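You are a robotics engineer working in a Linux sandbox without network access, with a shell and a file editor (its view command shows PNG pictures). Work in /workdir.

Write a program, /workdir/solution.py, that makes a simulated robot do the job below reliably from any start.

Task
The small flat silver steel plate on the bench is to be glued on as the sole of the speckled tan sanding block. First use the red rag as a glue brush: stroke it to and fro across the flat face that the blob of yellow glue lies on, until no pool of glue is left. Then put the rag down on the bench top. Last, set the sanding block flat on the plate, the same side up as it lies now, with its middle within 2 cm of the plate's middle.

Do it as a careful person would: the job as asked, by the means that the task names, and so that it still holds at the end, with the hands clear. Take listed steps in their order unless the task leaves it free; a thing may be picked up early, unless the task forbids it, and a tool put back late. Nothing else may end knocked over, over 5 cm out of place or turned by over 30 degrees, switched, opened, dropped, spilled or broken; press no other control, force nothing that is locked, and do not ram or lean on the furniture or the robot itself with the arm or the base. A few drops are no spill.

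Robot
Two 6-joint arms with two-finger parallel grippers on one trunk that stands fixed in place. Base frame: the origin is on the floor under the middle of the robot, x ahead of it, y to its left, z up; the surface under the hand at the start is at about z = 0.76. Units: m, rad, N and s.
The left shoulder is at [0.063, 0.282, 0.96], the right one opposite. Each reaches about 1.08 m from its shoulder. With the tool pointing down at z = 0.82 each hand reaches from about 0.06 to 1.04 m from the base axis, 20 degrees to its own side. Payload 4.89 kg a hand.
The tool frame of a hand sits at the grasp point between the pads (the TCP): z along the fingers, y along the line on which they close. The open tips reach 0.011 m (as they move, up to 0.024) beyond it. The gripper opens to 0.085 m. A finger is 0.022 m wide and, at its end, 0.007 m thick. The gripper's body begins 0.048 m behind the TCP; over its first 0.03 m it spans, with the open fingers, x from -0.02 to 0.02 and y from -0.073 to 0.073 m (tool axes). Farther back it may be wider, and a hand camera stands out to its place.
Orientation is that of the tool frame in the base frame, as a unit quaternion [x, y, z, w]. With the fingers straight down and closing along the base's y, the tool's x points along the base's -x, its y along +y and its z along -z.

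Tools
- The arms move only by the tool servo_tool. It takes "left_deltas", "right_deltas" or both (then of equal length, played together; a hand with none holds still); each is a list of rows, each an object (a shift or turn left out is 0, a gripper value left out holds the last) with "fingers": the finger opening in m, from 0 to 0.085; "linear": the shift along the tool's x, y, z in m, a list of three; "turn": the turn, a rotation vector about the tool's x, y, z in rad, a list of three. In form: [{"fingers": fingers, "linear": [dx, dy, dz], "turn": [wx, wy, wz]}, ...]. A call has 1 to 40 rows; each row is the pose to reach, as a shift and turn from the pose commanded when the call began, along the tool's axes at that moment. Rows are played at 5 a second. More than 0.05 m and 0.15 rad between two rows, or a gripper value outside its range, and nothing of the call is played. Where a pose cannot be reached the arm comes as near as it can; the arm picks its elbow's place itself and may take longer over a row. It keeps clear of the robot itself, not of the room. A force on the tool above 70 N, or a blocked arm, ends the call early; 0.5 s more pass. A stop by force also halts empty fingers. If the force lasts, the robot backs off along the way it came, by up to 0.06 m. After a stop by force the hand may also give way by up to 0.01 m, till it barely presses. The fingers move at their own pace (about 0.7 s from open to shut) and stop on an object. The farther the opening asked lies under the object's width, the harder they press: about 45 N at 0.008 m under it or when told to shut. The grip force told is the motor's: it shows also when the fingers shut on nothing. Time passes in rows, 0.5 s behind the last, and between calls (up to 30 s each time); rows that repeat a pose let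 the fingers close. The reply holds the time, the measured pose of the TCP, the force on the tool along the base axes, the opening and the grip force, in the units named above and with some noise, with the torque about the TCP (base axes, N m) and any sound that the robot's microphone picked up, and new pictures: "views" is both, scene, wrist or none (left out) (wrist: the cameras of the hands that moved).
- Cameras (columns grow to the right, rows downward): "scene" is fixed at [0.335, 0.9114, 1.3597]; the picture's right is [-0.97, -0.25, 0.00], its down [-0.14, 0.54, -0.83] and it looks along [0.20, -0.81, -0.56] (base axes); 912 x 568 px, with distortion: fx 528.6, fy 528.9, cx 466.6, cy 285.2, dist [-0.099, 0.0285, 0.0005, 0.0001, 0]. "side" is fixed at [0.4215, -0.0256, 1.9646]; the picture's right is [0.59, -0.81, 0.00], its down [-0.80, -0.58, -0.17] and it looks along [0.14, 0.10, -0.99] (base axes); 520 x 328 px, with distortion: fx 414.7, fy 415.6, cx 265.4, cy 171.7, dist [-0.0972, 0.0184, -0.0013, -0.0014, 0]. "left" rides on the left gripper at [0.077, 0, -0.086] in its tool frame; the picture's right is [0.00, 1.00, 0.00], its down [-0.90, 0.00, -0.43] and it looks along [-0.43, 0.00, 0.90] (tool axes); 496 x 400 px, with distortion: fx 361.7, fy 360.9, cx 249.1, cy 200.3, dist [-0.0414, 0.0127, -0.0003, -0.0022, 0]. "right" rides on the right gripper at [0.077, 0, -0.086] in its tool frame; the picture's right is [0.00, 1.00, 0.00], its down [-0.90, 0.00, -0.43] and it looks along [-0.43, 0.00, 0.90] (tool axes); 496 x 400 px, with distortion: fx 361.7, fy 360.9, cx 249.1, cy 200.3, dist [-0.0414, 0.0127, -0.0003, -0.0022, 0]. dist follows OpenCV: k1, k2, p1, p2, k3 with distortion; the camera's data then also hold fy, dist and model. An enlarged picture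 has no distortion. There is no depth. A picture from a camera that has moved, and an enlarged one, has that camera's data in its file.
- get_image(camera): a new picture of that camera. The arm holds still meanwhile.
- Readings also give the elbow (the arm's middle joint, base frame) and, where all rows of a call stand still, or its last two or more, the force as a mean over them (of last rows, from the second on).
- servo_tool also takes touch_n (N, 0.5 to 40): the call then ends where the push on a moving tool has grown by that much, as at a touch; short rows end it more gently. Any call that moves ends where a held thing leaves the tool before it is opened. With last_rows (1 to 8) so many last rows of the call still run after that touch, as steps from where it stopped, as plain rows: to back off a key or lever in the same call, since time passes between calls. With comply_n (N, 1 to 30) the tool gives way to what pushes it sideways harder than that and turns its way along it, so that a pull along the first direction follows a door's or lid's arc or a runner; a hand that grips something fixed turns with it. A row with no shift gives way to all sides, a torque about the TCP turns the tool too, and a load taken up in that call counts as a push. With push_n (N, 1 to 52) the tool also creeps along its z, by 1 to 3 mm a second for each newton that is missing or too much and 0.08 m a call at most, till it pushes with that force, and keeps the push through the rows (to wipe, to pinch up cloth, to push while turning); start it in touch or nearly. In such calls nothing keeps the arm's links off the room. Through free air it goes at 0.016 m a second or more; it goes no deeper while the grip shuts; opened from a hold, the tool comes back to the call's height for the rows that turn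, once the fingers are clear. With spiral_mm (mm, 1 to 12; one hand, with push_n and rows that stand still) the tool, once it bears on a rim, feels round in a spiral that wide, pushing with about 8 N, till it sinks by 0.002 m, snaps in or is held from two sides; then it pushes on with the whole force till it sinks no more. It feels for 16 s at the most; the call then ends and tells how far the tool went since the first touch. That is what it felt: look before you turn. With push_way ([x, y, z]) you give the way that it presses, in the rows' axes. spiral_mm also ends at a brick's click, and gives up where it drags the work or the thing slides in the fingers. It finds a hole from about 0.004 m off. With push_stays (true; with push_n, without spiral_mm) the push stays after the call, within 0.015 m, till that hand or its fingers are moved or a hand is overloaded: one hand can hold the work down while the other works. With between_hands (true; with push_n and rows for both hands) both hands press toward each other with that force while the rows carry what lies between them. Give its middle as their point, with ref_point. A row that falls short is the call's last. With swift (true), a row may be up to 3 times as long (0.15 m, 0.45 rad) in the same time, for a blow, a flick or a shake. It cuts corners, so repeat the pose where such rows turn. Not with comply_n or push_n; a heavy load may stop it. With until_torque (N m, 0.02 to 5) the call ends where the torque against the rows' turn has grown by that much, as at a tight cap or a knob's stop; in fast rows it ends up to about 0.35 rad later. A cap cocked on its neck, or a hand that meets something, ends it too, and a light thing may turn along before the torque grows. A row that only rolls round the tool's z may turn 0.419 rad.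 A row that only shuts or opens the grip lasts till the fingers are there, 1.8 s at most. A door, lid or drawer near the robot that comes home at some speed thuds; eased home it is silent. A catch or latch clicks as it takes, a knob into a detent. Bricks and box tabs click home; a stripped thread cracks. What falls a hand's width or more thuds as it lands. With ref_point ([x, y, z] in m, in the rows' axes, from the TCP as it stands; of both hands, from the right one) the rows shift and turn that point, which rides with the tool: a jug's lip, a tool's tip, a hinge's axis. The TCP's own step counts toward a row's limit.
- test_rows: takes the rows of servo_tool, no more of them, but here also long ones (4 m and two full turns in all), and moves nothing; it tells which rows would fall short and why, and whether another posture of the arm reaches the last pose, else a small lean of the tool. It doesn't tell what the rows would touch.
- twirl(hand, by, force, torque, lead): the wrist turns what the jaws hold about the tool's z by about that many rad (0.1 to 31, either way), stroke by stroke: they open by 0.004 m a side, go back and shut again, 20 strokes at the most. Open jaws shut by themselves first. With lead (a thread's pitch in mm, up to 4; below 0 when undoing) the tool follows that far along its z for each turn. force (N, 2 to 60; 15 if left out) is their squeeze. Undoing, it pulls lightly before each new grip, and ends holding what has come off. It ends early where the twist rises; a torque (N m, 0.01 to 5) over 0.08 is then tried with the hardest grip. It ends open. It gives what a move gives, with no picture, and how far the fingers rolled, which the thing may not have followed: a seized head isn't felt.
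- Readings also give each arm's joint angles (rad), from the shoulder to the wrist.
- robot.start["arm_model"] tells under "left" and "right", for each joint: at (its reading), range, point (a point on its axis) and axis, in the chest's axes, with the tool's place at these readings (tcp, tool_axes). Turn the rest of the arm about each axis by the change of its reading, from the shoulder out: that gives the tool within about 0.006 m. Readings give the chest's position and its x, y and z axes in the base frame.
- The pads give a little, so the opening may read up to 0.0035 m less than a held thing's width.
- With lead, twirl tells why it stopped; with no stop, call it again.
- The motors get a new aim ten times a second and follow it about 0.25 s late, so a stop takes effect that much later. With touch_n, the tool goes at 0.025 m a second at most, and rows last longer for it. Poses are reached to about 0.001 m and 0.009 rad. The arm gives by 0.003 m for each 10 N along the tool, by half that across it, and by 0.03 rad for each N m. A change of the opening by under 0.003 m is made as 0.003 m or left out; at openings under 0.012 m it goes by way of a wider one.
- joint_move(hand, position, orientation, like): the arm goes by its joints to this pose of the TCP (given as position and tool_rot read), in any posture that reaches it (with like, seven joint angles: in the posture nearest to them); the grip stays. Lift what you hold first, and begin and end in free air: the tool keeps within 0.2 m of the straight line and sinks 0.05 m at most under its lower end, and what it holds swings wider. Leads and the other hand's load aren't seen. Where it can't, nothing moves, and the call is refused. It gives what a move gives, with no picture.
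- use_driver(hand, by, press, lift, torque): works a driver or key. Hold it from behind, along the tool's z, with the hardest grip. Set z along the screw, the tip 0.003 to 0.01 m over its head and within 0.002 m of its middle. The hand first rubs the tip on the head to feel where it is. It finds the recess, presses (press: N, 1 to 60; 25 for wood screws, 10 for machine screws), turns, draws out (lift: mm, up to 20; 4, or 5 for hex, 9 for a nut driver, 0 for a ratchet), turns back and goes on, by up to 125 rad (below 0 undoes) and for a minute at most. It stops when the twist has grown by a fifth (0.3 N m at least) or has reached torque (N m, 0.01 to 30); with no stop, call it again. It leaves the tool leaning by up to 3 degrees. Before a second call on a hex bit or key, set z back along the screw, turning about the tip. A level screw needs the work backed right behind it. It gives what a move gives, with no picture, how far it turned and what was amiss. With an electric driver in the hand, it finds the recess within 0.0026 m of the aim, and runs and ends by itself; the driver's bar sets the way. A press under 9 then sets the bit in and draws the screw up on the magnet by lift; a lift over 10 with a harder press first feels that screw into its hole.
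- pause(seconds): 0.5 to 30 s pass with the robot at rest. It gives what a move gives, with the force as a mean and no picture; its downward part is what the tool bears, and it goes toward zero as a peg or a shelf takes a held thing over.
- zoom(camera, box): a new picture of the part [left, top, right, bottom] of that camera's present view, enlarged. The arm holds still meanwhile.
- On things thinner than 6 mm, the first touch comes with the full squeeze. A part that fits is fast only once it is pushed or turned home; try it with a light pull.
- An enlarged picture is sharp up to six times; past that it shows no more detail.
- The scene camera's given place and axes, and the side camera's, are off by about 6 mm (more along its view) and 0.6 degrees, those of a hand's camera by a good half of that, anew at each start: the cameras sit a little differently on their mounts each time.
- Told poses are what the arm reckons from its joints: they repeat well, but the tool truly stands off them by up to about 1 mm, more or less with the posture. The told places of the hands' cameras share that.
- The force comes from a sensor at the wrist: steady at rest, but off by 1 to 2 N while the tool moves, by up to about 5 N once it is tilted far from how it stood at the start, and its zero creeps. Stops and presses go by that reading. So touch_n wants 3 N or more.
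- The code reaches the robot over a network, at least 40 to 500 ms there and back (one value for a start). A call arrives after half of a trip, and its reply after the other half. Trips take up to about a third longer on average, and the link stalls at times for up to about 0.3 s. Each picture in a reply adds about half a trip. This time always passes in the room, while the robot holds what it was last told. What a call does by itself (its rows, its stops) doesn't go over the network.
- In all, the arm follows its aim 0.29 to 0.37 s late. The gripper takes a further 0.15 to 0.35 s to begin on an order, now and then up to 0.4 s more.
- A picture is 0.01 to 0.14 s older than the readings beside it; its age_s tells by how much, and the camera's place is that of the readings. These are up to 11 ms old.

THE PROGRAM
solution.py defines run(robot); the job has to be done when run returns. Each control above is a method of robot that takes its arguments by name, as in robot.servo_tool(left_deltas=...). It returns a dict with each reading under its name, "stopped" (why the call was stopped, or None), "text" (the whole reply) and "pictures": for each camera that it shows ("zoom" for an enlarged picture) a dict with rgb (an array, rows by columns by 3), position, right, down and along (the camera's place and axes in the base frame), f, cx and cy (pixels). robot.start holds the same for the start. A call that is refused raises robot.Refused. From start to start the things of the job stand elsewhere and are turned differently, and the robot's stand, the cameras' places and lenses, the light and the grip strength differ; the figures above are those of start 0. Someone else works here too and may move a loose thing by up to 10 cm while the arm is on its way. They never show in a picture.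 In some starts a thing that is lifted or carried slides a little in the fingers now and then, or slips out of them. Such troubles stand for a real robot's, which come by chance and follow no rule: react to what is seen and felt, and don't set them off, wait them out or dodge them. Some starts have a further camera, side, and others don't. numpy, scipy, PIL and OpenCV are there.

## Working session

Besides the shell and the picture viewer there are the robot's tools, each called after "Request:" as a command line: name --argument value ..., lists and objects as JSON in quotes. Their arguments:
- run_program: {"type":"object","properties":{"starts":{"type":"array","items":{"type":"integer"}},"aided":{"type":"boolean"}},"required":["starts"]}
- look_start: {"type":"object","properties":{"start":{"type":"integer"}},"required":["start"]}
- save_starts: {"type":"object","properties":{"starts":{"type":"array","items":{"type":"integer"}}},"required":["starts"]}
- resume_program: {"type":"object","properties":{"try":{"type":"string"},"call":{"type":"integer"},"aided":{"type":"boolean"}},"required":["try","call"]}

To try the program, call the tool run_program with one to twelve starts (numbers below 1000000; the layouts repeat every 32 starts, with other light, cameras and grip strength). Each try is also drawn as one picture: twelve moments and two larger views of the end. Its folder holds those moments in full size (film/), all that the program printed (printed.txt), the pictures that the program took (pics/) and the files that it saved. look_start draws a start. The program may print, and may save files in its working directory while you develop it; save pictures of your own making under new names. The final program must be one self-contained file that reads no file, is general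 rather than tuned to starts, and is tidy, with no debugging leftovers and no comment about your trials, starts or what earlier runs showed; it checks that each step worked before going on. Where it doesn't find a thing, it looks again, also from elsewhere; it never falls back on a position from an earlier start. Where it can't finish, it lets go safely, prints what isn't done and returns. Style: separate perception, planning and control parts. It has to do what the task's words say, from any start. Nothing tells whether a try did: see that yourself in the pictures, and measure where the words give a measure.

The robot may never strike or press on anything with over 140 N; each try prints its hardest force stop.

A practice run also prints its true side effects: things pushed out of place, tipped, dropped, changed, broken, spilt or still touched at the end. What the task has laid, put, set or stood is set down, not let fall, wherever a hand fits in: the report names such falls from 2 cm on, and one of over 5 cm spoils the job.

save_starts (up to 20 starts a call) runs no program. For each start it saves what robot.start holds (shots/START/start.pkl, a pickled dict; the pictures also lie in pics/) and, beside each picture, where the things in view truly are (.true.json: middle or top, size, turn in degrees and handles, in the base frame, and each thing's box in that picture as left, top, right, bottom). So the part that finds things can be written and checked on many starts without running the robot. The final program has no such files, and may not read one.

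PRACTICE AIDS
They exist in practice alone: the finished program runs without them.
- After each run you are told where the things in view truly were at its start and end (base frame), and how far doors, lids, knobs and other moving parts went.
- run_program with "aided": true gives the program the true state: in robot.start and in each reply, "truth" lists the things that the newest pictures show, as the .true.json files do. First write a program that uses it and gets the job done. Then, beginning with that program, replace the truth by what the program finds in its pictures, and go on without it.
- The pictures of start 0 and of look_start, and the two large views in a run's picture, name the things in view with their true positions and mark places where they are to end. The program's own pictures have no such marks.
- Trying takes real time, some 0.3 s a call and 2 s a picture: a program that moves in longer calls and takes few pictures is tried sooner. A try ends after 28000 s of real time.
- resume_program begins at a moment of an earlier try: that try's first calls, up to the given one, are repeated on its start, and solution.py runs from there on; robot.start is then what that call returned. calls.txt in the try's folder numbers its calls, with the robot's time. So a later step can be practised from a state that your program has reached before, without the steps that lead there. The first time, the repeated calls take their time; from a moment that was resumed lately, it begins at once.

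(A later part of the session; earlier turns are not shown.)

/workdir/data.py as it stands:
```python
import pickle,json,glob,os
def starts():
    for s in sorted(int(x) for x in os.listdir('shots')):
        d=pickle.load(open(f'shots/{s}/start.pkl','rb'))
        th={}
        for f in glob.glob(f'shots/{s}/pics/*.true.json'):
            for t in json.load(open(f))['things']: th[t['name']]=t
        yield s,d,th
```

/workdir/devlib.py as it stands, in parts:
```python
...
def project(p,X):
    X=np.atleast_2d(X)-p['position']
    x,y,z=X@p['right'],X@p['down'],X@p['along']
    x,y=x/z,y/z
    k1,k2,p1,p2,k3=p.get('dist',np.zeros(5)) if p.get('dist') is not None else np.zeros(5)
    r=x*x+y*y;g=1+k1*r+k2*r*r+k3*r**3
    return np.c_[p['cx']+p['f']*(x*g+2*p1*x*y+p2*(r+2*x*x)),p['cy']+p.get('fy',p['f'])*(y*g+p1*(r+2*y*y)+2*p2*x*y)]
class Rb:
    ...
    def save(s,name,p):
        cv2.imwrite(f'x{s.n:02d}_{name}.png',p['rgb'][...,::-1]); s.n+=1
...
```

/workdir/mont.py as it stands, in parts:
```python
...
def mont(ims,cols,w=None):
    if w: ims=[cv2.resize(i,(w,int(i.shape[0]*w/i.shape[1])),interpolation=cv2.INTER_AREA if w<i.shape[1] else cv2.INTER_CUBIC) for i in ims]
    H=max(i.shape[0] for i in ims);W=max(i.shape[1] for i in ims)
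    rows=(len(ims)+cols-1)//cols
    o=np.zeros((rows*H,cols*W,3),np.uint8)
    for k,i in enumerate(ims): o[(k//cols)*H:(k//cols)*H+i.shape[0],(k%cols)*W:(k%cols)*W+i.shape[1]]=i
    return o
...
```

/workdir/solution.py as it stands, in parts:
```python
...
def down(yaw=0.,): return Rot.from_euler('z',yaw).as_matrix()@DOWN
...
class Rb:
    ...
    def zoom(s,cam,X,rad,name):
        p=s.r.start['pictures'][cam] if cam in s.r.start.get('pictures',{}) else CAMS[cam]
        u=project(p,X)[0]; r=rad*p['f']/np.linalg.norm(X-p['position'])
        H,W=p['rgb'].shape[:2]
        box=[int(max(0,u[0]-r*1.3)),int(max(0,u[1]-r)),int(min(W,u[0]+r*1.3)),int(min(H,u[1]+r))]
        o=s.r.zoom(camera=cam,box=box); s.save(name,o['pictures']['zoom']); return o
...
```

```bash
cd /workdir; mkdir -p src; cat > src/a_head.py <<'E'
"""Spread the glue on the steel plate with the rag, put the rag down, set the block on the plate.

Perception finds the things in the hand cameras' pictures, planning turns what was seen into
strokes and grips, control moves the arms, and Job strings the steps together and checks each.
"""
from dataclasses import dataclass

import cv2
import numpy as np
from scipy.optimize import minimize
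from scipy.spatial.transform import Rotation

BENCH_Z = 0.76
PLATE_SIZE = np.array([0.11, 0.07, 0.008])
BLOCK_SIZE = np.array([0.11, 0.062, 0.03])
PLATE_TOP = BENCH_Z + PLATE_SIZE[2]
RAG_TOP = BENCH_Z + 0.005


class Unfinished(Exception):
    """A step of the job cannot be completed."""


def turn_2d(yaw):
    return np.array([[np.cos(yaw), -np.sin(yaw)], [np.sin(yaw), np.cos(yaw)]])


def wrap_half(angle):
    """The same undirected line's angle, between -90 and 90 degrees."""
    return (angle + np.pi / 2) % np.pi - np.pi / 2


def at_height(xy, z):
    xy = np.asarray(xy, float)
    return np.concatenate([xy, np.full(xy.shape[:-1] + (1,), z)], axis=-1)


@dataclass
class Place:
    """A thing's middle on the bench and the direction of its long side."""
    xy: np.ndarray
    yaw: float = 0.0

    def to_base(self, local):
        return self.xy + np.asarray(local, float) @ turn_2d(self.yaw).T

    def to_local(self, xy):
        return (np.asarray(xy, float) - self.xy) @ turn_2d(self.yaw)

    def corners(self, size):
        return self.to_base(np.array([[1, 1], [-1, 1], [-1, -1], [1, -1]]) * size[:2] / 2)

    def distance(self, other):
        return float(np.linalg.norm(self.xy - other.xy))


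E
cat > src/b_perception.py <<'E'
# --------------------------------------------------------------------------------------
# Perception
# --------------------------------------------------------------------------------------

def log_colours(rgb):
    return np.log(cv2.GaussianBlur(rgb.astype(np.float32), (0, 0), 1.0) + 8)


def colour_cast(rgb):
    """A camera's tint, from a wide view in which the grey bench is most of what is bright."""
    logs = log_colours(rgb).reshape(-1, 3)
    level = logs.mean(axis=1, keepdims=True)
    return np.median((logs - level)[level[:, 0] > np.median(level)], axis=0)


class Picture:
    """A camera picture with colour measures that hardly change with light and shade."""

    def __init__(self, data, cast):
        self.data = data
        red, green, blue = np.moveaxis(log_colours(data["rgb"]) - cast, 2, 0)
        warm, yellow = red - green, green - blue
        self.red = warm - yellow
        self.tan = np.minimum(warm + yellow, 2 * yellow)
        self.glue = yellow - 2 * np.maximum(warm, 0)
        self.white = np.minimum(green, blue)
        self.light = green

    def project(self, points):
        data = self.data
        rays = np.asarray(points) - data["position"]
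        depth = np.maximum(rays @ data["along"], 1e-3)
        x = np.clip(rays @ data["right"] / depth, -1.5, 1.5)
        y = np.clip(rays @ data["down"] / depth, -1.5, 1.5)
        k1, k2, p1, p2, k3 = data["dist"] if data.get("dist") is not None else np.zeros(5)
        r2 = x * x + y * y
        gain = 1 + r2 * (k1 + r2 * (k2 + r2 * k3))
        u = x * gain + 2 * p1 * x * y + p2 * (r2 + 2 * x * x)
        v = y * gain + 2 * p2 * x * y + p1 * (r2 + 2 * y * y)
        return np.stack([data["cx"] + data["f"] * u,
                         data["cy"] + (data.get("fy") or data["f"]) * v], axis=-1)

    def shows(self, points, border=2):
        pixels = self.project(points)
        limit = np.array(self.red.shape[::-1]) - 1 - border
        return np.all((pixels >= border) & (pixels <= limit), axis=-1)

    def sample(self, layer, points):
        """A colour measure at a two-dimensional array of points in space."""
        pixels = self.project(points).astype(np.float32)
        return cv2.remap(layer, pixels, None, cv2.INTER_LINEAR, borderMode=cv2.BORDER_REPLICATE)

    def onto_plane(self, xy, z_from, z_to):
        """Where points at one height appear to lie on the plane at another."""
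        eye = self.data["position"]
        return eye[:2] + (xy - eye[:2]) * (eye[2] - z_to) / (eye[2] - z_from)


class TopView:
    """A picture resampled as a square map of a level plane."""

    def __init__(self, picture, middle, reach, z, cell):
        self.picture, self.middle, self.cell = picture, middle, cell
        self.half = int(reach / cell)
        steps = np.arange(-self.half, self.half + 1) * cell
        self.points = at_height(middle.to_base(np.stack(np.meshgrid(steps, steps), axis=-1)), z)
        self.seen = picture.shows(self.points)

    def layer(self, layer):
        return self.picture.sample(layer, self.points)

    def to_base(self, cells):
        return self.middle.to_base((np.asarray(cells, float) - self.half) * self.cell)

    def patches(self, mask, fill, thinnest):
        """The cells (column, row) of each patch, with gaps filled and thin parts cut away."""
        mask = (mask & self.seen).astype(np.uint8)
        for operation, width in ((cv2.MORPH_CLOSE, fill), (cv2.MORPH_OPEN, thinnest)):
            size = 2 * int(width / self.cell / 2) + 1
            disc = cv2.getStructuringElement(cv2.MORPH_ELLIPSE, (size, size))
            mask = cv2.morphologyEx(mask, operation, disc)
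        count, labels = cv2.connectedComponents(mask)
        return [np.argwhere(labels == label)[:, ::-1].astype(np.int32) for label in range(1, count)]

    def bounding_box(self, cells):
        """The smallest rectangle round a patch: its place, length and width."""
        middle, sides, degrees = cv2.minAreaRect(cells)
        yaw = self.middle.yaw + np.radians(degrees + (90 if sides[0] < sides[1] else 0))
        return Place(self.to_base(middle), wrap_half(yaw)), max(sides) * self.cell, min(sides) * self.cell


def edge_contrast(picture, layer, outline, z, gap, count=24):
    """Inside minus outside along each side of an anticlockwise outline, and where it is in view."""
    sides = np.roll(outline, -1, axis=0) - outline
    inward = sides[:, ::-1] * [-1, 1] / np.linalg.norm(sides, axis=1, keepdims=True)
    points = outline[:, None] + np.linspace(0.06, 0.94, count)[:, None] * sides[:, None]
    inside, outside = (at_height(points + sign * gap * inward[:, None], z) for sign in (1, -1))
    seen = picture.shows(inside) & picture.shows(outside)
    return (picture.sample(layer, inside) - picture.sample(layer, outside)) * seen, seen


def refine(score, place):
    """The nearby place at which score(place) is highest."""
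    def shifted(step):
        return Place(place.xy + step[:2] * 0.001, place.yaw + step[2] * 0.02)

    simplex = np.vstack([np.zeros(3), 2 * np.eye(3)])
    best = minimize(lambda step: -score(shifted(step)), np.zeros(3), method="Nelder-Mead",
                    options={"initial_simplex": simplex, "xatol": 0.1, "fatol": 1e-3, "maxfev": 200})
    return shifted(best.x)


def plate_guesses(picture, around, reach, count=5):
    """Places where a plate-sized rectangle is lighter than its surroundings on every side."""
    cell = 0.0025
    half_length, half_width = np.round(PLATE_SIZE[:2] / 2 / cell).astype(int)
    view = TopView(picture, Place(around), reach + 0.07, PLATE_TOP, cell)
    white = view.layer(picture.white)
    size = white.shape[::-1]
    best, best_turn = np.zeros(white.shape), np.zeros(white.shape)
    for degrees in range(0, 180, 4):
        turn = cv2.getRotationMatrix2D((view.half, view.half), degrees, 1)
        turned = cv2.warpAffine(white, turn, size, borderMode=cv2.BORDER_REPLICATE)
        sides = []
        for axis, offset, kernel in ((1, half_length, (1, 2 * half_width - 1)),
                                     (0, half_width, (2 * half_length - 1, 1))):
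            rise = cv2.blur(np.tanh(np.gradient(turned, axis=axis) / 0.04), kernel)
            sides += [np.roll(rise, offset, axis), -np.roll(rise, -offset, axis)]
        score = (np.mean(sides, axis=0) + np.min(sides, axis=0)) / 2
        score = cv2.warpAffine(score, turn, size, flags=cv2.INTER_LINEAR | cv2.WARP_INVERSE_MAP)
        best_turn[score > best] = degrees
        best = np.maximum(best, score)
    best *= view.seen
    guesses = []
    for _ in range(count):
        row, column = np.unravel_index(best.argmax(), best.shape)
        guesses.append(Place(view.to_base([column, row]), np.radians(best_turn[row, column])))
        best[max(row - 4, 0):row + 5, max(column - 4, 0):column + 5] = 0
    return guesses


def plate_likeness(picture, plate):
    """From 0 to 1: how clearly a grey, plate-sized face with sharp edges lies at this place."""
    contrast, _ = edge_contrast(picture, picture.white, plate.corners(PLATE_SIZE), PLATE_TOP, 0.002)
    sides = np.tanh(contrast / 0.06).mean(axis=1)
    rim = at_height(plate.to_base([[[u, v] for u in np.linspace(-0.048, 0.048, 12)]
                                   for v in (-0.028, 0.028)]), PLATE_TOP)
    tinted = (picture.sample(picture.tan, rim) > 0.14) | (picture.sample(picture.red, rim) > 0.14)
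    return 0.0 if tinted.mean() > 0.5 else float(sides.mean() + np.sort(sides)[1]) / 2


def find_plate(picture, around, reach):
    def sharpness(plate):
        contrast, _ = edge_contrast(picture, picture.white, plate.corners(PLATE_SIZE), PLATE_TOP, 0.0015)
        return np.tanh(contrast / 0.15).mean()

    fits = [refine(sharpness, guess) for guess in plate_guesses(picture, around, reach)]
    plate = max(fits, key=lambda fit: plate_likeness(picture, fit))
    return Place(plate.xy, wrap_half(plate.yaw)) if plate_likeness(picture, plate) > 0.7 else None


def find_glue(picture, plate):
    """Each patch of glue on the plate, as the points (in the plate's axes) of its square millimetres."""
    view = TopView(picture, plate, PLATE_SIZE[0] / 2, PLATE_TOP, 0.001)
    on_plate = np.all(np.abs(plate.to_local(view.points[..., :2])) < PLATE_SIZE[:2] / 2, axis=-1)
    patches = view.patches((view.layer(picture.glue) > 0.2) & on_plate, 0.003, 0.001)
    return [plate.to_local(view.to_base(cells)) for cells in patches]


def block_outline(picture, block, top):
    """The outline of the block's top and visible sides, as it appears on the plane of its top."""
    corners = block.corners(BLOCK_SIZE)
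    points = np.vstack([corners, picture.onto_plane(corners, top - BLOCK_SIZE[2], top)])
    return points[cv2.convexHull(points.astype(np.float32), returnPoints=False).ravel()]


def fit_block(picture, guess, top):
    def sharpness(block, gap):
        outline = block_outline(picture, block, top)
        lengths = np.linalg.norm(np.roll(outline, -1, axis=0) - outline, axis=1)
        contrast, _ = edge_contrast(picture, picture.tan, outline, top, gap)
        return np.average(np.tanh(contrast / 0.3).mean(axis=1), weights=lengths)

    for gap in (0.006, 0.002):
        guess = refine(lambda block: sharpness(block, gap), guess)
    return Place(guess.xy, wrap_half(guess.yaw))


def find_block(picture, around, reach, top=BENCH_Z + BLOCK_SIZE[2]):
    view = TopView(picture, Place(around), reach + 0.07, top, 0.002)
    tan = (view.layer(picture.tan) > 0.16) & (view.layer(picture.glue) < 0.3)
    found = []
    for cells in view.patches(tan, 0.006, 0.036):
        guess, length, width = view.bounding_box(cells)
        if not (0.095 < length < 0.145 and 0.05 < width < 0.095):
            continue
        block = fit_block(picture, guess, top)
        if picture.shows(at_height(block.corners(BLOCK_SIZE), top)).all():
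            found.append(block)
    return min(found, key=lambda block: block.distance(Place(around)), default=None)


def find_rag(picture, around, reach):
    """The rag's place and the map points that it covers."""
    view = TopView(picture, Place(around), reach + 0.1, RAG_TOP, 0.003)
    patches = view.patches(view.layer(picture.red) > 0.15, 0.006, 0.04)
    cells = max(patches, key=len, default=())
    if len(cells) * view.cell ** 2 < 0.005:
        return None
    return Rag(view.to_base(cells.mean(axis=0)), view.bounding_box(cells)[0].yaw, view.to_base(cells))


@dataclass
class Rag(Place):
    cover: np.ndarray = None


E
cat > tperc.py <<'E'
import time
exec(open('src/a_head.py').read()+open('src/b_perception.py').read())
from data import *
E={'plate':[],'block':[],'rag':[]};tt=0
for s,d,th in starts():
  for cam in ('left','right'):
    p=Picture(d['pictures'][cam],colour_cast(d['pictures'][cam]['rgb']))
    c=np.array(d[cam+'_position'][:2])
    for n,k,f,size,z in (('plate','steel plate',find_plate,PLATE_SIZE,PLATE_TOP),('block','sanding block',find_block,BLOCK_SIZE,.79),('rag','shop rag',find_rag,np.array([.186,.186]),.765)):
        T=Place(np.array(th[k]['centre'][:2]),np.radians(th[k].get('yaw',0)))
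        vis=p.shows(at_height(T.corners(size),z)).all() and p.project(at_height(T.corners(size),z))[:,1].max()<260
        t=time.time(); r=f(p,c,0.35); tt=max(tt,time.time()-t)
        if r is None:
            if vis: print(s,cam,n,'MISSED',plate_likeness(p,T) if n=='plate' else '')
        else:
            e=r.xy-T.xy; ye=np.degrees(wrap_half(r.yaw-T.yaw))
            if n=='rag' and not vis:
                if r.distance(T)>0.12: print(s,cam,'false rag',r.xy)
                continue
            if r.distance(T)>0.012 or (abs(ye)>2.5 and n!='rag'): print(s,cam,n,'ERR',e.round(4),round(ye,1),vis,plate_likeness(p,r) if n=='plate' else '')
            else: E[n].append([*e*1000,ye,plate_likeness(p,r) if n=='plate' else 0, sum(map(len,find_glue(p,r))) if n=='plate' else 0])
for n,e in E.items():
    e=np.array(e);print(n,len(e),'mean',e.mean(0).round(2),'sd',e.std(0).round(2),'min',e.min(0).round(2),'max',e.max(0).round(2))
print(tt)
E
python3 tperc.py
```

```text
1 right plate ERR [ 0.1108 -0.2471] -4.3 False 0.7320901155471802
2 right plate ERR [ 0.1164 -0.2493] -3.9 False 0.710016667842865
5 right plate ERR [ 0.1051 -0.2618] -90.0 False 0.7066501379013062
6 right plate ERR [ 0.2101 -0.2474] 2.9 False 0.8704503774642944
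7 right plate ERR [ 0.1174 -0.2516] -3.8 False 0.7015712261199951
10 right plate ERR [ 0.1169 -0.2726] -1.2 False 0.8017517924308777
12 right plate ERR [ 0.2261 -0.3599] -79.7 False 0.7796123027801514
14 right plate ERR [ 0.1091 -0.2512] -0.3 False 0.7180335521697998
15 right plate ERR [ 0.2176 -0.318 ] 12.5 False 0.8991027474403381
18 left plate ERR [0.2564 0.0682] -1.4 False 0.8474282622337341
20 right plate ERR [ 0.212  -0.3403] -1.3 False 0.8945572972297668
21 right plate ERR [ 0.1158 -0.2599] 59.6 False 0.7323840856552124
25 right plate ERR [ 0.2389 -0.303 ] 50.5 False 0.7460254430770874
30 right plate ERR [ 0.1369 -0.2493] -54.9 False 0.7514544725418091
31 right plate ERR [ 0.1163 -0.2469] -4.6 False 0.727354109287262
102 right plate ERR [ 0.2089 -0.2966] 2.3 False 0.7685019969940186
106 right plate ERR [ 0.1133 -0.2458] -4.2 False 0.7718358039855957
107 right plate ERR [ 0.1251 -0.2618] 56.7 False 0.7008010149002075
109 right plate ERR [ 0.2231 -0.2892] 55.4 False 0.707122802734375
110 right plate ERR [ 0.1083 -0.2628] 0.5 False 0.8137034177780151
111 right plate ERR [ 0.2062 -0.3426] 12.4 False 0.8468136787414551
112 right plate ERR [ 0.2049 -0.3381] -0.3 False 0.9039822816848755
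113 right plate ERR [ 0.2122 -0.3117] 64.4 False 0.8177505731582642
114 left plate ERR [0.2629 0.0725] 0.9 False 0.8226836919784546
115 right plate ERR [ 0.2048 -0.2471] 85.4 False 0.8739959597587585
118 right plate ERR [ 0.2054 -0.2717] 6.3 False 0.8597395420074463
120 right plate ERR [ 0.1134 -0.2491] -1.4 False 0.8162707090377808
122 right plate ERR [ 0.1197 -0.239 ] -5.9 False 0.7287334203720093
123 right plate ERR [ 0.2108 -0.2869] 7.9 False 0.8136551976203918
124 right plate ERR [ 0.2101 -0.2552] 6.5 False 0.7846828699111938
127 left block MISSED 
127 right plate ERR [ 0.2107 -0.2657] 6.9 False 0.8252696990966797
128 right plate ERR [ 0.4472 -0.6914] -0.1 False 0.7064486742019653
131 right plate ERR [ 0.1905 -0.2614] 54.0 False 0.8634772300720215
133 right plate ERR [ 0.1956 -0.3852] -86.9 False 0.8472186326980591
134 right plate ERR [ 0.1099 -0.2534] -1.2 False 0.7232251167297363
135 right plate ERR [ 0.2068 -0.265 ] 1.1 False 0.7173670530319214
137 right plate ERR [ 0.1274 -0.2431] 80.4 False 0.7186736464500427
138 right plate ERR [ 0.1107 -0.2719] -0.8 False 0.8313290476799011
139 right plate ERR [ 0.2238 -0.273 ] 59.6 False 0.7340816259384155
plate 55 mean [-5.30000e-01 -1.17000e+00 -4.00000e-02  9.70000e-01  1.36189e+03] sd [ 3.32  3.31  0.41  0.07 35.98] min [-7.110e+00 -7.930e+00 -1.380e+00  7.100e-01  1.251e+03] max [6.310e+00 6.680e+00 6.900e-01 1.000e+00 1.442e+03]
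block 39 mean [-0.77 -1.09 -0.26  0.    0.  ] sd [2.86 2.47 0.34 0.   0.  ] min [-6.89 -5.79 -0.96  0.    0.  ] max [5.14 4.05 0.72 0.   0.  ]
rag 29 mean [ -0.73  -0.36 -43.45   0.     0.  ] sd [ 3.11  2.22 44.97  0.    0.  ] min [ -5.92  -5.02 -90.     0.     0.  ] max [6.65 3.25 0.   0.   0.  ]
0.24734282493591309
```

```bash
cd /workdir; cat > tv.py <<'E'
exec(open('src/a_head.py').read()+open('src/b_perception.py').read())
from data import *; from mont import *
np.set_printoptions(precision=2,suppress=True)
ims=[]
for s,d,th in starts():
  for cam in ('left','right'):
    p=Picture(d['pictures'][cam],colour_cast(d['pictures'][cam]['rgb']))
    c=np.array(d[cam+'_position'][:2]); r=find_plate(p,c,0.35)
    T=Place(np.array(th['steel plate']['centre'][:2]))
    if (s==127 and cam=='left') or (r is not None and ((r.distance(T)>0.012 and plate_likeness(p,r)>0.87) or (r.distance(T)<0.012 and plate_likeness(p,r)<0.9))):
        im=lab(p.data['rgb'],f'{s} {plate_likeness(p,r) if r else 0:.2f}')
        if r: cv2.polylines(im,[p.project(at_height(r.corners(PLATE_SIZE),PLATE_TOP)).astype(np.int32)],True,(0,0,255),1)
        ims.append(im)
save('view/m.png',mont(ims,5,380))
E
python3 tv.py
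```

```text
(no output)
```

View /workdir/view/m.png

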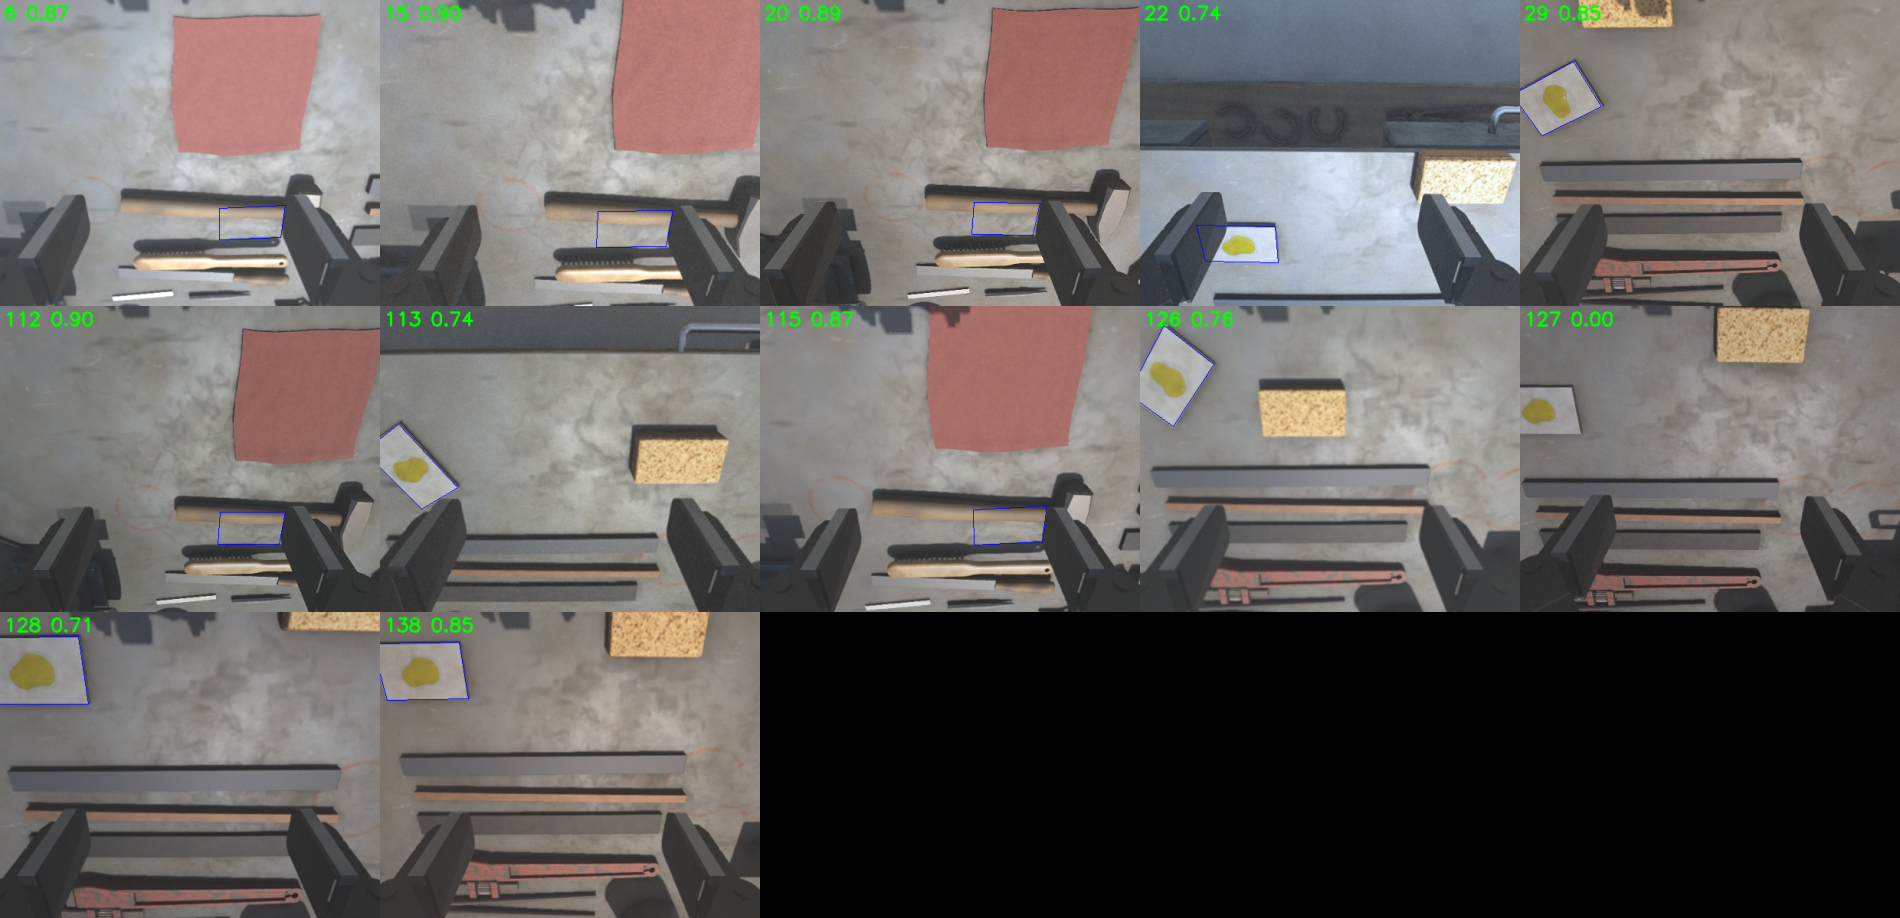

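```bash
cd /workdir; python3 - <<'E'
s=open('src/b_perception.py').read()
old=s[s.index("    contrast, _ = edge_contrast(picture, picture.white, plate.corners(PLATE_SIZE), PLATE_TOP, 0.002)"):s.index("    rim = at_height")]
new='''    step, _ = edge_contrast(picture, picture.white, plate.corners(PLATE_SIZE), PLATE_TOP, 0.002)
    slope, _ = edge_contrast(picture, picture.white, plate.corners(PLATE_SIZE - 0.014), PLATE_TOP, 0.003)
    sides = (np.tanh(step / 0.06) * (np.abs(slope) < 0.06)).mean(axis=1)
'''
s=s.replace(old,new)
open('src/b_perception.py','w').write(s)
E
sed -i 's/> 0.7 else None/> 0.45 else None/' src/b_perception.py; python3 tperc.py | tail -30;  sed -i 's/> 0.45 else None/> 0.6 else None/' src/b_perception.py
```

```text
19 right plate ERR [ 0.107  -0.3138] 77.2 False 0.4574460983276367
20 right plate ERR [ 0.1184 -0.2574] -5.1 False 0.47059154510498047
25 right plate ERR [ 0.1316 -0.2616] -42.8 False 0.5041799545288086
100 right plate ERR [ 0.1006 -0.3091] -76.7 False 0.4556742310523987
103 right plate ERR [ 0.1188 -0.3201] -4.7 False 0.4628371298313141
106 right plate ERR [ 0.1133 -0.2458] -4.2 False 0.6003328561782837
107 right plate ERR [ 0.1251 -0.2618] 56.7 False 0.45692336559295654
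110 right plate ERR [ 0.1082 -0.2629] 0.5 False 0.5519311428070068
111 left plate ERR [0.3726 0.1584] 12.5 False 0.572155237197876
111 right plate ERR [ 0.1155 -0.2423] 10.0 False 0.5000929236412048
112 right plate ERR [ 0.1141 -0.259 ] -0.8 False 0.5031316876411438
114 left plate ERR [0.2629 0.0725] 0.9 False 0.7470664381980896
120 right plate ERR [ 0.1134 -0.2491] -1.4 False 0.6366633176803589
124 right plate ERR [ 0.1126 -0.3206] -4.0 False 0.46117132902145386
127 left plate ERR [0.2322 0.1173] 87.7 False 0.5103171467781067
127 left block MISSED 
127 right plate ERR [ 0.1152 -0.2455] -2.0 False 0.4861517548561096
128 right plate ERR [ 0.1131 -0.3246] -4.3 False 0.465122789144516
129 left plate ERR [0.265  0.1318] 0.5 False 0.47944366931915283
133 left plate ERR [0.3498 0.1474] -84.7 False 0.49843794107437134
134 right plate ERR [ 0.1099 -0.2534] -1.2 False 0.5240861177444458
135 right plate ERR [ 0.2415 -0.2666] -0.6 False 0.47490954399108887
136 right plate ERR [ 0.1154 -0.3235] -5.1 False 0.4667131304740906
137 right plate ERR [ 0.1274 -0.2431] 80.4 False 0.5252024531364441
138 right plate ERR [ 0.1107 -0.2719] -0.8 False 0.5497337579727173
139 right plate ERR [ 0.2594 -0.2714] 58.8 False 0.48857688903808594
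plate 57 mean [-6.20000e-01 -1.21000e+00 -5.00000e-02  9.10000e-01  1.35044e+03] sd [ 3.29  3.29  0.41  0.12 91.86] min [-7.11e+00 -7.93e+00 -1.38e+00  4.60e-01  7.16e+02] max [6.310e+00 6.680e+00 6.900e-01 1.000e+00 1.442e+03]
block 39 mean [-0.77 -1.09 -0.26  0.    0.  ] sd [2.86 2.47 0.34 0.   0.  ] min [-6.89 -5.79 -0.96  0.    0.  ] max [5.14 4.05 0.72 0.   0.  ]
rag 29 mean [ -0.73  -0.36 -43.45   0.     0.  ] sd [ 3.11  2.22 44.97  0.    0.  ] min [ -5.92  -5.02 -90.     0.     0.  ] max [6.65 3.25 0.   0.   0.  ]
0.25896573066711426
```

```bash
cd /workdir; cat > src/c_planning.py <<'E'
# --------------------------------------------------------------------------------------
# Planning
# --------------------------------------------------------------------------------------

POOL_AREA = 12          # square millimetres from which a patch of glue counts as a pool
STROKE_END = 0.046      # farthest that the fingers go from the plate's middle, along it
MAX_YAW = np.radians(125)
FIRST_END = 0.008
FIRST_SPEED = 0.008


@dataclass
class Stroke:
    """The fingers' path over the plate, in the plate's axes."""
    path: list
    speed: float


def inward_stroke(pool, first_side):
    """A slow stroke from behind a pool toward the plate's middle.

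    The rag pushes a wave of glue ahead of it, so the stroke stops well short of the far end.
    """
    along, across = pool.mean(axis=0)
    side = np.sign(along) if abs(along) > 0.01 else first_side
    start = min(STROKE_END, (side * pool[:, 0]).max() + 0.02)
    end, speed = (FIRST_END, FIRST_SPEED) if len(pool) > 1000 else (-0.003, 0.012)
    return Stroke([[side * start, np.clip(across, -0.018, 0.018)], [side * end, 0.0]], speed)


def full_strokes(first_side):
    """Strokes to and fro from end to end, in lanes that cover the whole face."""
    lanes = (0.0, 0.0, 0.016, 0.016, -0.016, -0.016, 0.0)
    path = [[first_side * (-1) ** index * 0.04, lane] for index, lane in enumerate(lanes)]
    return Stroke(path + [[0.0, 0.0]], 0.035)


def pinch_place(rag, plate):
    """Where to pinch the rag, and the hand's yaw, so that both fingers land on level cloth."""
    if np.linalg.norm(rag.cover - plate.xy, axis=1).min() < 0.004 and rag.distance(plate) < 0.04:
        return Place(plate.xy, wrap_half(plate.yaw + np.pi / 2))
    local = rag.to_local(rag.cover)
    length, width = np.ptp(local, axis=0)
    yaw = rag.yaw if length > 1.2 * width else wrap_half(2 * rag.yaw) / 2
    clear = np.any(np.abs(plate.to_local(rag.cover)) > PLATE_SIZE[:2] / 2 + 0.035, axis=1)
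    spots = rag.cover[clear] if clear.any() else rag.cover
    return Place(spots[np.linalg.norm(spots - rag.xy, axis=1).argmin()], yaw)


def grip_yaw(block, plate):
    """The hand's yaw across the block from which the turn onto the plate is easiest on the wrist."""
    turn = wrap_half(plate.yaw - block.yaw)
    return min((block.yaw + half_turns * np.pi for half_turns in (-1, 0, 1)),
               key=lambda yaw: max(abs(yaw), abs(yaw + turn)) + 0.1 * abs(yaw + turn))


E
cat > src/d_control.py <<'E'
# --------------------------------------------------------------------------------------
# Control
# --------------------------------------------------------------------------------------

ROW_TIME = 0.2
ROWS_PER_CALL = 40
OPEN = 0.085
WIDE_VIEW_Z = BENCH_Z + 0.39


class Interrupted(Exception):
    """A move ended early because the arm was stopped or the held thing slipped out."""


def tool_axes(yaw, lean):
    """Fingers down, the tool's x against the direction yaw, then leaned about the base's x."""
    return Rotation.from_euler("zx", [yaw, lean]).as_matrix() @ np.diag([-1.0, 1.0, -1.0])


class Arm:
    """One arm with its gripper and hand camera."""

    def __init__(self, robot, readings, name):
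        self.robot, self.readings, self.name = robot, readings, name
        self.side = 1 if name == "left" else -1
        self.yaw, self.lean = float(np.arctan2(-self.axes[1, 0], -self.axes[0, 0])), 0.0
        self.held_width = None
        self.cast = None
        self.lens = None

    @property
    def position(self):
        return np.array(self.readings[self.name + "_position"])

    @property
    def axes(self):
        return Rotation.from_quat(self.readings[self.name + "_tool_rot"]).as_matrix()

    @property
    def opening(self):
        return self.readings[self.name + "_opening"]

    @property
    def holding(self):
        return self.held_width is not None

    def servo(self, rows, **options):
        """Play the rows; tells whether they were cut short."""
        self.readings.update(self.robot.servo_tool(**{self.name + "_deltas": rows}, **options))
        stopped = self.readings["stopped"] is not None
        if self.holding and stopped and "touch_n" not in options:
            self.readings.update(self.robot.pause(seconds=1.0))
        if self.holding and self.opening < self.held_width:
            self.held_width = None
            raise Interrupted(f"the {self.name} hand lost what it held")
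        return stopped

    def follow(self, poses, fingers=None, **options):
        """Go through poses (x, y, z, yaw, lean), one a row; tells whether they were cut short."""
        for first in range(0, len(poses), ROWS_PER_CALL):
            chunk = poses[first:first + ROWS_PER_CALL]
            position, axes = self.position, self.axes
            rows = [{"linear": (axes.T @ (pose[:3] - position)).tolist(),
                     "turn": Rotation.from_matrix(axes.T @ tool_axes(*pose[3:])).as_rotvec().tolist()}
                    for pose in chunk]
            if fingers is not None:
                rows[0]["fingers"] = fingers
            try:
                if self.servo(rows, **options):
                    return True
            finally:
                self.yaw, self.lean = min(
                    [(self.yaw, self.lean), *chunk[:, 3:]][::-1],
                    key=lambda angles: np.abs(tool_axes(*angles) - self.axes).sum())
        return False

    def path_to(self, points, speed, yaw=None, lean=None, eased=True):
        corners = np.vstack([self.position, *points])
        lengths = np.r_[0, np.cumsum(np.linalg.norm(np.diff(corners, axis=0), axis=1) + 1e-9)]
        start = np.array([self.yaw, self.lean])
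        change = np.array([self.yaw if yaw is None else yaw, self.lean if lean is None else lean]) - start
        count = max(lengths[-1] / (speed * ROW_TIME), np.linalg.norm(change) / 0.13)
        shares = np.linspace(0, 1, int(count * (1.5 if eased else 1)) + 2)[1:]
        if eased:
            shares = np.r_[shares ** 2 * (3 - 2 * shares), 1]
        positions = [np.interp(shares * lengths[-1], lengths, corners[:, axis]) for axis in range(3)]
        return np.column_stack([*positions, start + shares[:, None] * change])

    def move(self, *points, yaw=None, lean=None, fingers=None, speed=0.22):
        """Move through free air along the points."""
        if yaw is not None and abs(yaw - self.yaw) > 2.6:
            self.move(points[0], yaw=(yaw + self.yaw) / 2, speed=speed)
        if self.follow(self.path_to(points, speed, yaw, lean), fingers):
            raise Interrupted(f"the {self.name} arm was stopped: {self.readings['stopped']}")

    def rise(self, z, **options):
        self.move(at_height(self.position[:2], max(z, self.position[2])), **options)

    def travel(self, xy, z, **options):
        """Go to a point by way of the higher of the two heights."""
        top = max(z, self.position[2])
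        self.move(at_height(self.position[:2], top), at_height(xy, top), at_height(xy, z), **options)

    def touch_down(self, lowest, force, speed=0.02):
        """Go straight down till something is touched; tells whether that happened above lowest."""
        return self.follow(self.path_to([at_height(self.position[:2], lowest)], speed, eased=False),
                           touch_n=force)

    def rub(self, points, speed, force):
        """Slide through level points while pressing down."""
        path = self.path_to(at_height(points, self.position[2]), speed, eased=False)
        for first in range(0, len(path), ROWS_PER_CALL):
            path[:, 2] = self.position[2]
            if self.follow(path[first:first + ROWS_PER_CALL], push_n=force):
                raise Interrupted(f"the {self.name} arm was stopped: {self.readings['stopped']}")

    def grip(self, fingers, narrowest, widest, **options):
        """Shut the fingers; tells whether something of the expected width is between them."""
        self.servo([{"fingers": fingers}] * 6, **options)
        self.held_width = narrowest if narrowest < self.opening < widest else None
        return self.holding

    def release(self, fingers):
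        self.held_width = None
        self.servo([{"fingers": fingers}] * 4)

    def look(self):
        data = self.robot.get_image(camera=self.name)["pictures"][self.name]
        if self.cast is None:
            self.cast = colour_cast(data["rgb"])
        return Picture(data, self.cast)

    def look_down_on(self, xy):
        """A wide view from high above."""
        self.travel(xy - [0.08, 0], WIDE_VIEW_Z, yaw=0.0, lean=0.0)
        return self.look()

    def watch(self, xy):
        """An enlarged view of a place from this arm's side, out of the other hand's way."""
        post = at_height(xy + [-0.05, 0.27 * self.side], BENCH_Z + 0.29)
        if np.linalg.norm(self.position - post) > 0.04 or abs(self.lean) < 0.5:
            self.travel(post[:2], post[2], yaw=0.0, lean=-0.6 * self.side)
            self.lens = self.look()
        pixels = self.lens.project(at_height(Place(xy).corners(np.array([0.3, 0.3])), PLATE_TOP))
        size = np.array(self.lens.red.shape[::-1])
        box = np.clip([pixels.min(axis=0), pixels.max(axis=0)], 0, size).astype(int).ravel().tolist()
        return Picture(self.robot.zoom(camera=self.name, box=box)["pictures"]["zoom"], self.cast)


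E
cat > src/e_job.py <<'E'
# --------------------------------------------------------------------------------------
# The job
# --------------------------------------------------------------------------------------

TIP_REACH = 0.024       # how far the shut fingertips reach beyond the TCP
RAG_CARRY_Z = BENCH_Z + 0.15
BLOCK_GRIP_Z = BENCH_Z + BLOCK_SIZE[2]
BLOCK_CARRY_Z = BLOCK_GRIP_Z + 0.026
VIEWPOINTS = ((0.61, 0.4), (0.61, -0.1), (0.5, 0.5), (0.5, -0.3), (0.76, 0.3), (0.76, -0.2),
              (0.55, 0.2), (0.55, -0.05))


class Job:
    def __init__(self, robot):
        readings = dict(robot.start)
        self.arms = [Arm(robot, readings, name) for name in ("left", "right")]
        self.plate = self.block = self.rag = None
        self.wiper = self.carrier = None
        self.rag_home = None

    def other(self, arm):
        return self.arms[arm is self.arms[0]]

    def survey(self):
        """Find the three things and give the rag and the block a hand each."""
        for xy in np.array(VIEWPOINTS):
            picture = self.arms[int(xy[1] < 0)].look_down_on(xy)
            plate = None if self.plate else find_plate(picture, xy, 0.33)
            if plate and sum(map(len, find_glue(picture, plate))) > 100:
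                self.plate = plate
            self.block = self.block or find_block(picture, xy, 0.35)
            self.rag = self.rag or find_rag(picture, xy, 0.3)
            if self.plate and self.block and self.rag and all(a.cast is not None for a in self.arms):
                self.wiper = self.arms[int(self.rag.xy[1] < self.plate.xy[1])]
                self.carrier = self.other(self.wiper)
                return
        raise Unfinished("the plate with its glue, the block and the rag were not all found")

    def search(self, arm, finder, near, name):
        """Look for a thing from high above, first where it is expected and then round about."""
        if abs(self.other(arm).position[1] - near[1]) < 0.45:
            self.other(arm).travel([0.5, np.clip(near[1] - 0.45 * arm.side, -0.45, 0.6)],
                                   WIDE_VIEW_Z, yaw=0.0, lean=0.0)
        for shift in ((0, 0), (-0.12, 0), (0, 0.15), (0, -0.15), (0.12, 0)):
            xy = np.clip(near + shift, [0.45, -0.35], [0.8, 0.62])
            found = finder(arm.look_down_on(xy), near, 0.3)
            if found:
                return found
        raise Unfinished(f"the {name} cannot be found")

    def inspect_plate(self, watcher):
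        """Update the plate's place from the watching hand's camera and give that picture."""
        for shift in ((0, 0), (0.07, 0), (-0.07, 0), (0, 0.08 * watcher.side)):
            picture = watcher.watch(self.plate.xy + shift)
            plate = find_plate(picture, self.plate.xy, 0.14)
            if plate and picture.shows(at_height(plate.corners(PLATE_SIZE), PLATE_TOP)).all():
                self.plate = plate
                return picture
        raise Unfinished("the plate cannot be seen")

    # The rag

    def pick_up_rag(self):
        arm = self.wiper
        for _ in range(5):
            arm.rise(RAG_CARRY_Z, fingers=OPEN)
            arm.travel(self.rag.xy - [0.05, 0], BENCH_Z + 0.24, yaw=0.0, lean=0.0)
            self.rag = (find_rag(arm.look(), self.rag.xy, 0.2)
                        or self.search(arm, find_rag, self.rag.xy, "rag"))
            pinch = pinch_place(self.rag, self.plate)
            arm.travel(pinch.xy, BENCH_Z + 0.065, yaw=pinch.yaw, fingers=0.06)
            if not rag_lies_at(arm.look(), self.rag):
                continue
            if not arm.touch_down(BENCH_Z + 0.008, force=4):
                continue
            if arm.grip(0.0, 0.002, 0.03, push_n=8):
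                if self.rag_home is None:
                    self.rag_home = pinch
                arm.rise(RAG_CARRY_Z, speed=0.12)
                return
        raise Unfinished("the rag cannot be picked up")

    def carry_rag(self, xy, yaw):
        self.wiper.travel(xy, RAG_CARRY_Z, yaw=yaw, speed=0.15)

    def stroke(self, stroke):
        arm = self.wiper
        path = self.plate.to_base(stroke.path)
        arm.travel(path[0], RAG_CARRY_Z, speed=0.12)
        arm.move(at_height(path[0], PLATE_TOP + TIP_REACH + 0.03), speed=0.07)
        arm.touch_down(BENCH_Z + TIP_REACH, force=3)
        arm.rub(path[1:], stroke.speed, force=4)
        arm.rise(RAG_CARRY_Z, speed=0.1)

    def lost_rag(self, trouble):
        print(f"Trying again: {trouble}.")
        if not self.wiper.holding:
            self.rag = Rag(self.wiper.position[:2])

    def spread_glue(self):
        """Stroke the pools inward till they are gone, then stroke over the whole face."""
        arm, watcher = self.wiper, self.other(self.wiper)
        face_done = False
        for _ in range(14):
            try:
                if not arm.holding:
                    self.pick_up_rag()
                yaw = self.plate.yaw + np.pi / 2
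                yaw = min((yaw, yaw - np.pi), key=lambda y: abs(y) + 0.2 * abs(y - arm.yaw))
                self.carry_rag(self.plate.xy + [0, arm.side * (0.13 + 0.04 * abs(np.sin(yaw)))], yaw)
                before = self.plate
                glue = find_glue(self.inspect_plate(watcher), self.plate)
                if self.plate.distance(before) > 0.025 or abs(wrap_half(self.plate.yaw - before.yaw)) > 0.2:
                    continue
                pool = max(glue, key=len, default=())
                block_side = 1 if self.plate.to_local(self.block.xy)[0] > 0 else -1
                if len(pool) >= POOL_AREA * (1 if face_done else 3):
                    self.stroke(inward_stroke(pool, -block_side))
                elif not face_done:
                    self.stroke(full_strokes(-block_side))
                    face_done = True
                else:
                    return
            except Interrupted as trouble:
                self.lost_rag(trouble)
        raise Unfinished("a pool of glue is still on the plate")

    def put_rag_down(self):
        arm, home = self.wiper, self.rag_home
        for _ in range(4):
            try:
                if not arm.holding:
                    self.pick_up_rag()
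                self.carry_rag(home.xy, home.yaw)
                arm.move(at_height(home.xy, BENCH_Z + TIP_REACH + 0.035), speed=0.07)
                arm.touch_down(BENCH_Z + TIP_REACH, force=3)
                arm.release(0.05)
                arm.rise(RAG_CARRY_Z, speed=0.1, fingers=OPEN)
                self.rag = self.search(arm, find_rag, home.xy, "rag")
                if self.rag.distance(home) < 0.06:
                    return
            except Interrupted as trouble:
                self.lost_rag(trouble)
        raise Unfinished("the rag is not put down where it belongs")

    # The block

    def pick_up_block(self):
        """Close in on the block, looking at it again at each height, and grip it across its width."""
        arm = self.carrier
        heights = [0.15, 0.075]
        for _ in range(8):
            arm.rise(BENCH_Z + 0.075, fingers=OPEN)
            for height in heights:
                arm.travel(self.block.xy, BENCH_Z + height, yaw=grip_yaw(self.block, self.plate), lean=0.0)
                before, self.block = self.block, find_block(arm.look(), self.block.xy, 0.12)
                if self.block is None:
                    self.block = self.search(arm, find_block, before.xy, "block")
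                if self.block.distance(before) > 0.015:
                    break
            else:
                yaw = arm.yaw + wrap_half(self.block.yaw - arm.yaw)
                arm.move(at_height(self.block.xy, BLOCK_GRIP_Z + 0.025), yaw=yaw, speed=0.08)
                if arm.touch_down(BLOCK_GRIP_Z, force=6, speed=0.025):
                    continue
                if arm.grip(BLOCK_SIZE[1] - 0.012, BLOCK_SIZE[1] - 0.008, BLOCK_SIZE[1] + 0.006):
                    arm.rise(BLOCK_CARRY_Z, speed=0.06)
                    return
        raise Unfinished("the block cannot be picked up")

    def put_block_on_plate(self):
        arm, watcher = self.carrier, self.other(self.carrier)
        away = arm.position[:2] - self.plate.xy
        if np.linalg.norm(away) < 0.09:
            away = np.array([0.0, arm.side])
        arm.move(at_height(self.plate.xy + 0.13 * away / np.linalg.norm(away), BLOCK_CARRY_Z), speed=0.12)
        self.inspect_plate(watcher)
        arm.move(at_height(self.plate.xy, BLOCK_CARRY_Z),
                 yaw=arm.yaw + wrap_half(self.plate.yaw - arm.yaw), speed=0.1)
        arm.look()
        picture = watcher.watch(self.plate.xy)
        block = fit_block(picture, Place(arm.position[:2], arm.yaw), arm.position[2])
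        print("held", block, self.plate)
        arm.move(at_height(arm.position[:2] + self.plate.xy - block.xy, BLOCK_CARRY_Z - 0.005),
                 yaw=arm.yaw + wrap_half(self.plate.yaw - block.yaw), speed=0.05)
        arm.touch_down(BLOCK_GRIP_Z - 0.005, force=6, speed=0.012)
        watcher.watch(self.plate.xy)
        arm.release(OPEN)
        self.block = Place(arm.position[:2], arm.yaw)
        arm.rise(BENCH_Z + 0.15, speed=0.12)
        arm.look()

    def block_is_on_plate(self):
        picture = self.other(self.carrier).watch(self.plate.xy)
        block = find_block(picture, self.plate.xy, 0.1, top=PLATE_TOP + BLOCK_SIZE[2])
        print("placed", block, self.plate)
        return block is not None and block.distance(self.plate) < 0.01

    def set_block(self):
        self.other(self.carrier).watch(self.plate.xy)
        for _ in range(2):
            try:
                if not self.carrier.holding:
                    self.pick_up_block()
                self.put_block_on_plate()
                if self.block_is_on_plate():
                    return
            except Interrupted as trouble:
                print(f"Trying again: {trouble}.")
                self.block = Place(self.carrier.position[:2], self.carrier.yaw)
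        raise Unfinished("the block is not set on the plate")


def run(robot):
    job = Job(robot)
    try:
        job.survey()
        job.spread_glue()
        job.put_rag_down()
        job.set_block()
        print("Done.")
    except (Unfinished, Interrupted, robot.Refused) as trouble:
        print(f"Not done: {trouble}.")
E
python3 - <<'E'
s=open('/workdir/src/b_perception.py').read()
i=s.index("@dataclass\nclass Rag")
s=s[:i]+'''def rag_lies_at(picture, rag):
    """Whether the part of the bench ahead of the fingers is still red just where the rag was seen."""
    points = at_height(rag.cover, RAG_TOP)[None]
    ahead = picture.shows(points) & (picture.project(points)[..., 1] < picture.data["cy"] + 40)
    return ahead.any() and np.mean(picture.sample(picture.red, points)[ahead] > 0.12) > 0.85


'''
open('/workdir/src/b_perception.py','w').write(s)
s=open('/workdir/src/a_head.py').read()
s+='''@dataclass
class Rag(Place):
    """The rag's place, with the points of the bench that it covers."""
    cover: np.ndarray = None


'''
open('/workdir/src/a_head.py','w').write(s)
E
cat > src/z_dev.py <<'E'


# ---- dev logging ----
import pickle as _pk, sys as _sys
_LOG=open('log.txt','w')
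def _log(*a): print(*a,file=_LOG,flush=True)
np.set_printoptions(precision=4,suppress=True)
_run=run
class _Spy:
    def __init__(s,r): s.r=r; s.start=r.start; s.Refused=r.Refused; s.n=0
    def __getattr__(s,k):
        f=getattr(s.r,k)
        def g(**kw):
            o=f(**kw); s.n+=1
            fr=_sys._getframe(1); st=[]
            while fr and len(st)<6 and fr.f_code.co_name!='run': st.append(fr.f_code.co_name); fr=fr.f_back
            h='left' if 'left_deltas' in kw else 'right' if 'right_deltas' in kw else None
            who='<'.join(x for x in st if x not in('servo','follow'))
            if h:
                ex=[x for x in o['text'].split('\n') if not x.startswith(('left_','right_','chest','t:','stopped in','left joints allow','right joints allow'))]
                _log(s.n,f"t={o['t']:.1f} {h} {who} p={o[h+'_position']} F={o[h+'_force']} op={o[h+'_opening']} g={o[h+'_grasp_force']}",(o['stopped'] or '')[:130].replace('the force on the tool changed by as much as was asked; the commanded pose now lies on the row','TOUCH'),ex or '')
            else:
                _log(s.n,k,kw.get('camera',''),who)
            if o.get('pictures'):
                p=dict(list(o['pictures'].values())[0]); cv2.imwrite(f"c{s.n:03d}_{st[1] if len(st)>1 else ''}_{st[2] if len(st)>2 else ''}.png",p.pop('rgb')[...,::-1])
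                _pk.dump(dict(cam=p,truth=o.get('truth'),who=st,kw=kw,read={k:v for k,v in o.items() if k.startswith(('left_','right_'))}),open(f'c{s.n:03d}.pkl','wb'))
            return o
        return g
_fg=find_glue
_n=[0]
def find_glue(picture,plate):
    g=_fg(picture,plate)
    _log('   plate',plate,'like',round(plate_likeness(picture,plate),2),'glue',[(len(p),(p.mean(0)*1000).round().tolist()) for p in g])
    v=TopView(picture,plate,0.075,PLATE_TOP,0.0005); _n[0]+=1
    cv2.imwrite(f'g{_n[0]:02d}.png',v.layer(picture.data['rgb'])[40:-40,:,::-1][::-1])
    return g
def run(robot):
    global FIRST_END,FIRST_SPEED
    #VAR
    _run(_Spy(robot))
E
cat > build.sh <<'E'
#!/bin/bash
cd /workdir
cat src/a_head.py src/b_perception.py src/c_planning.py src/d_control.py src/e_job.py > solution.py
[ "$1" = dev ] && cat src/z_dev.py >> solution.py
python3 -m py_compile solution.py
E
chmod +x build.sh; ./build.sh dev
```

```text
(no output)
```

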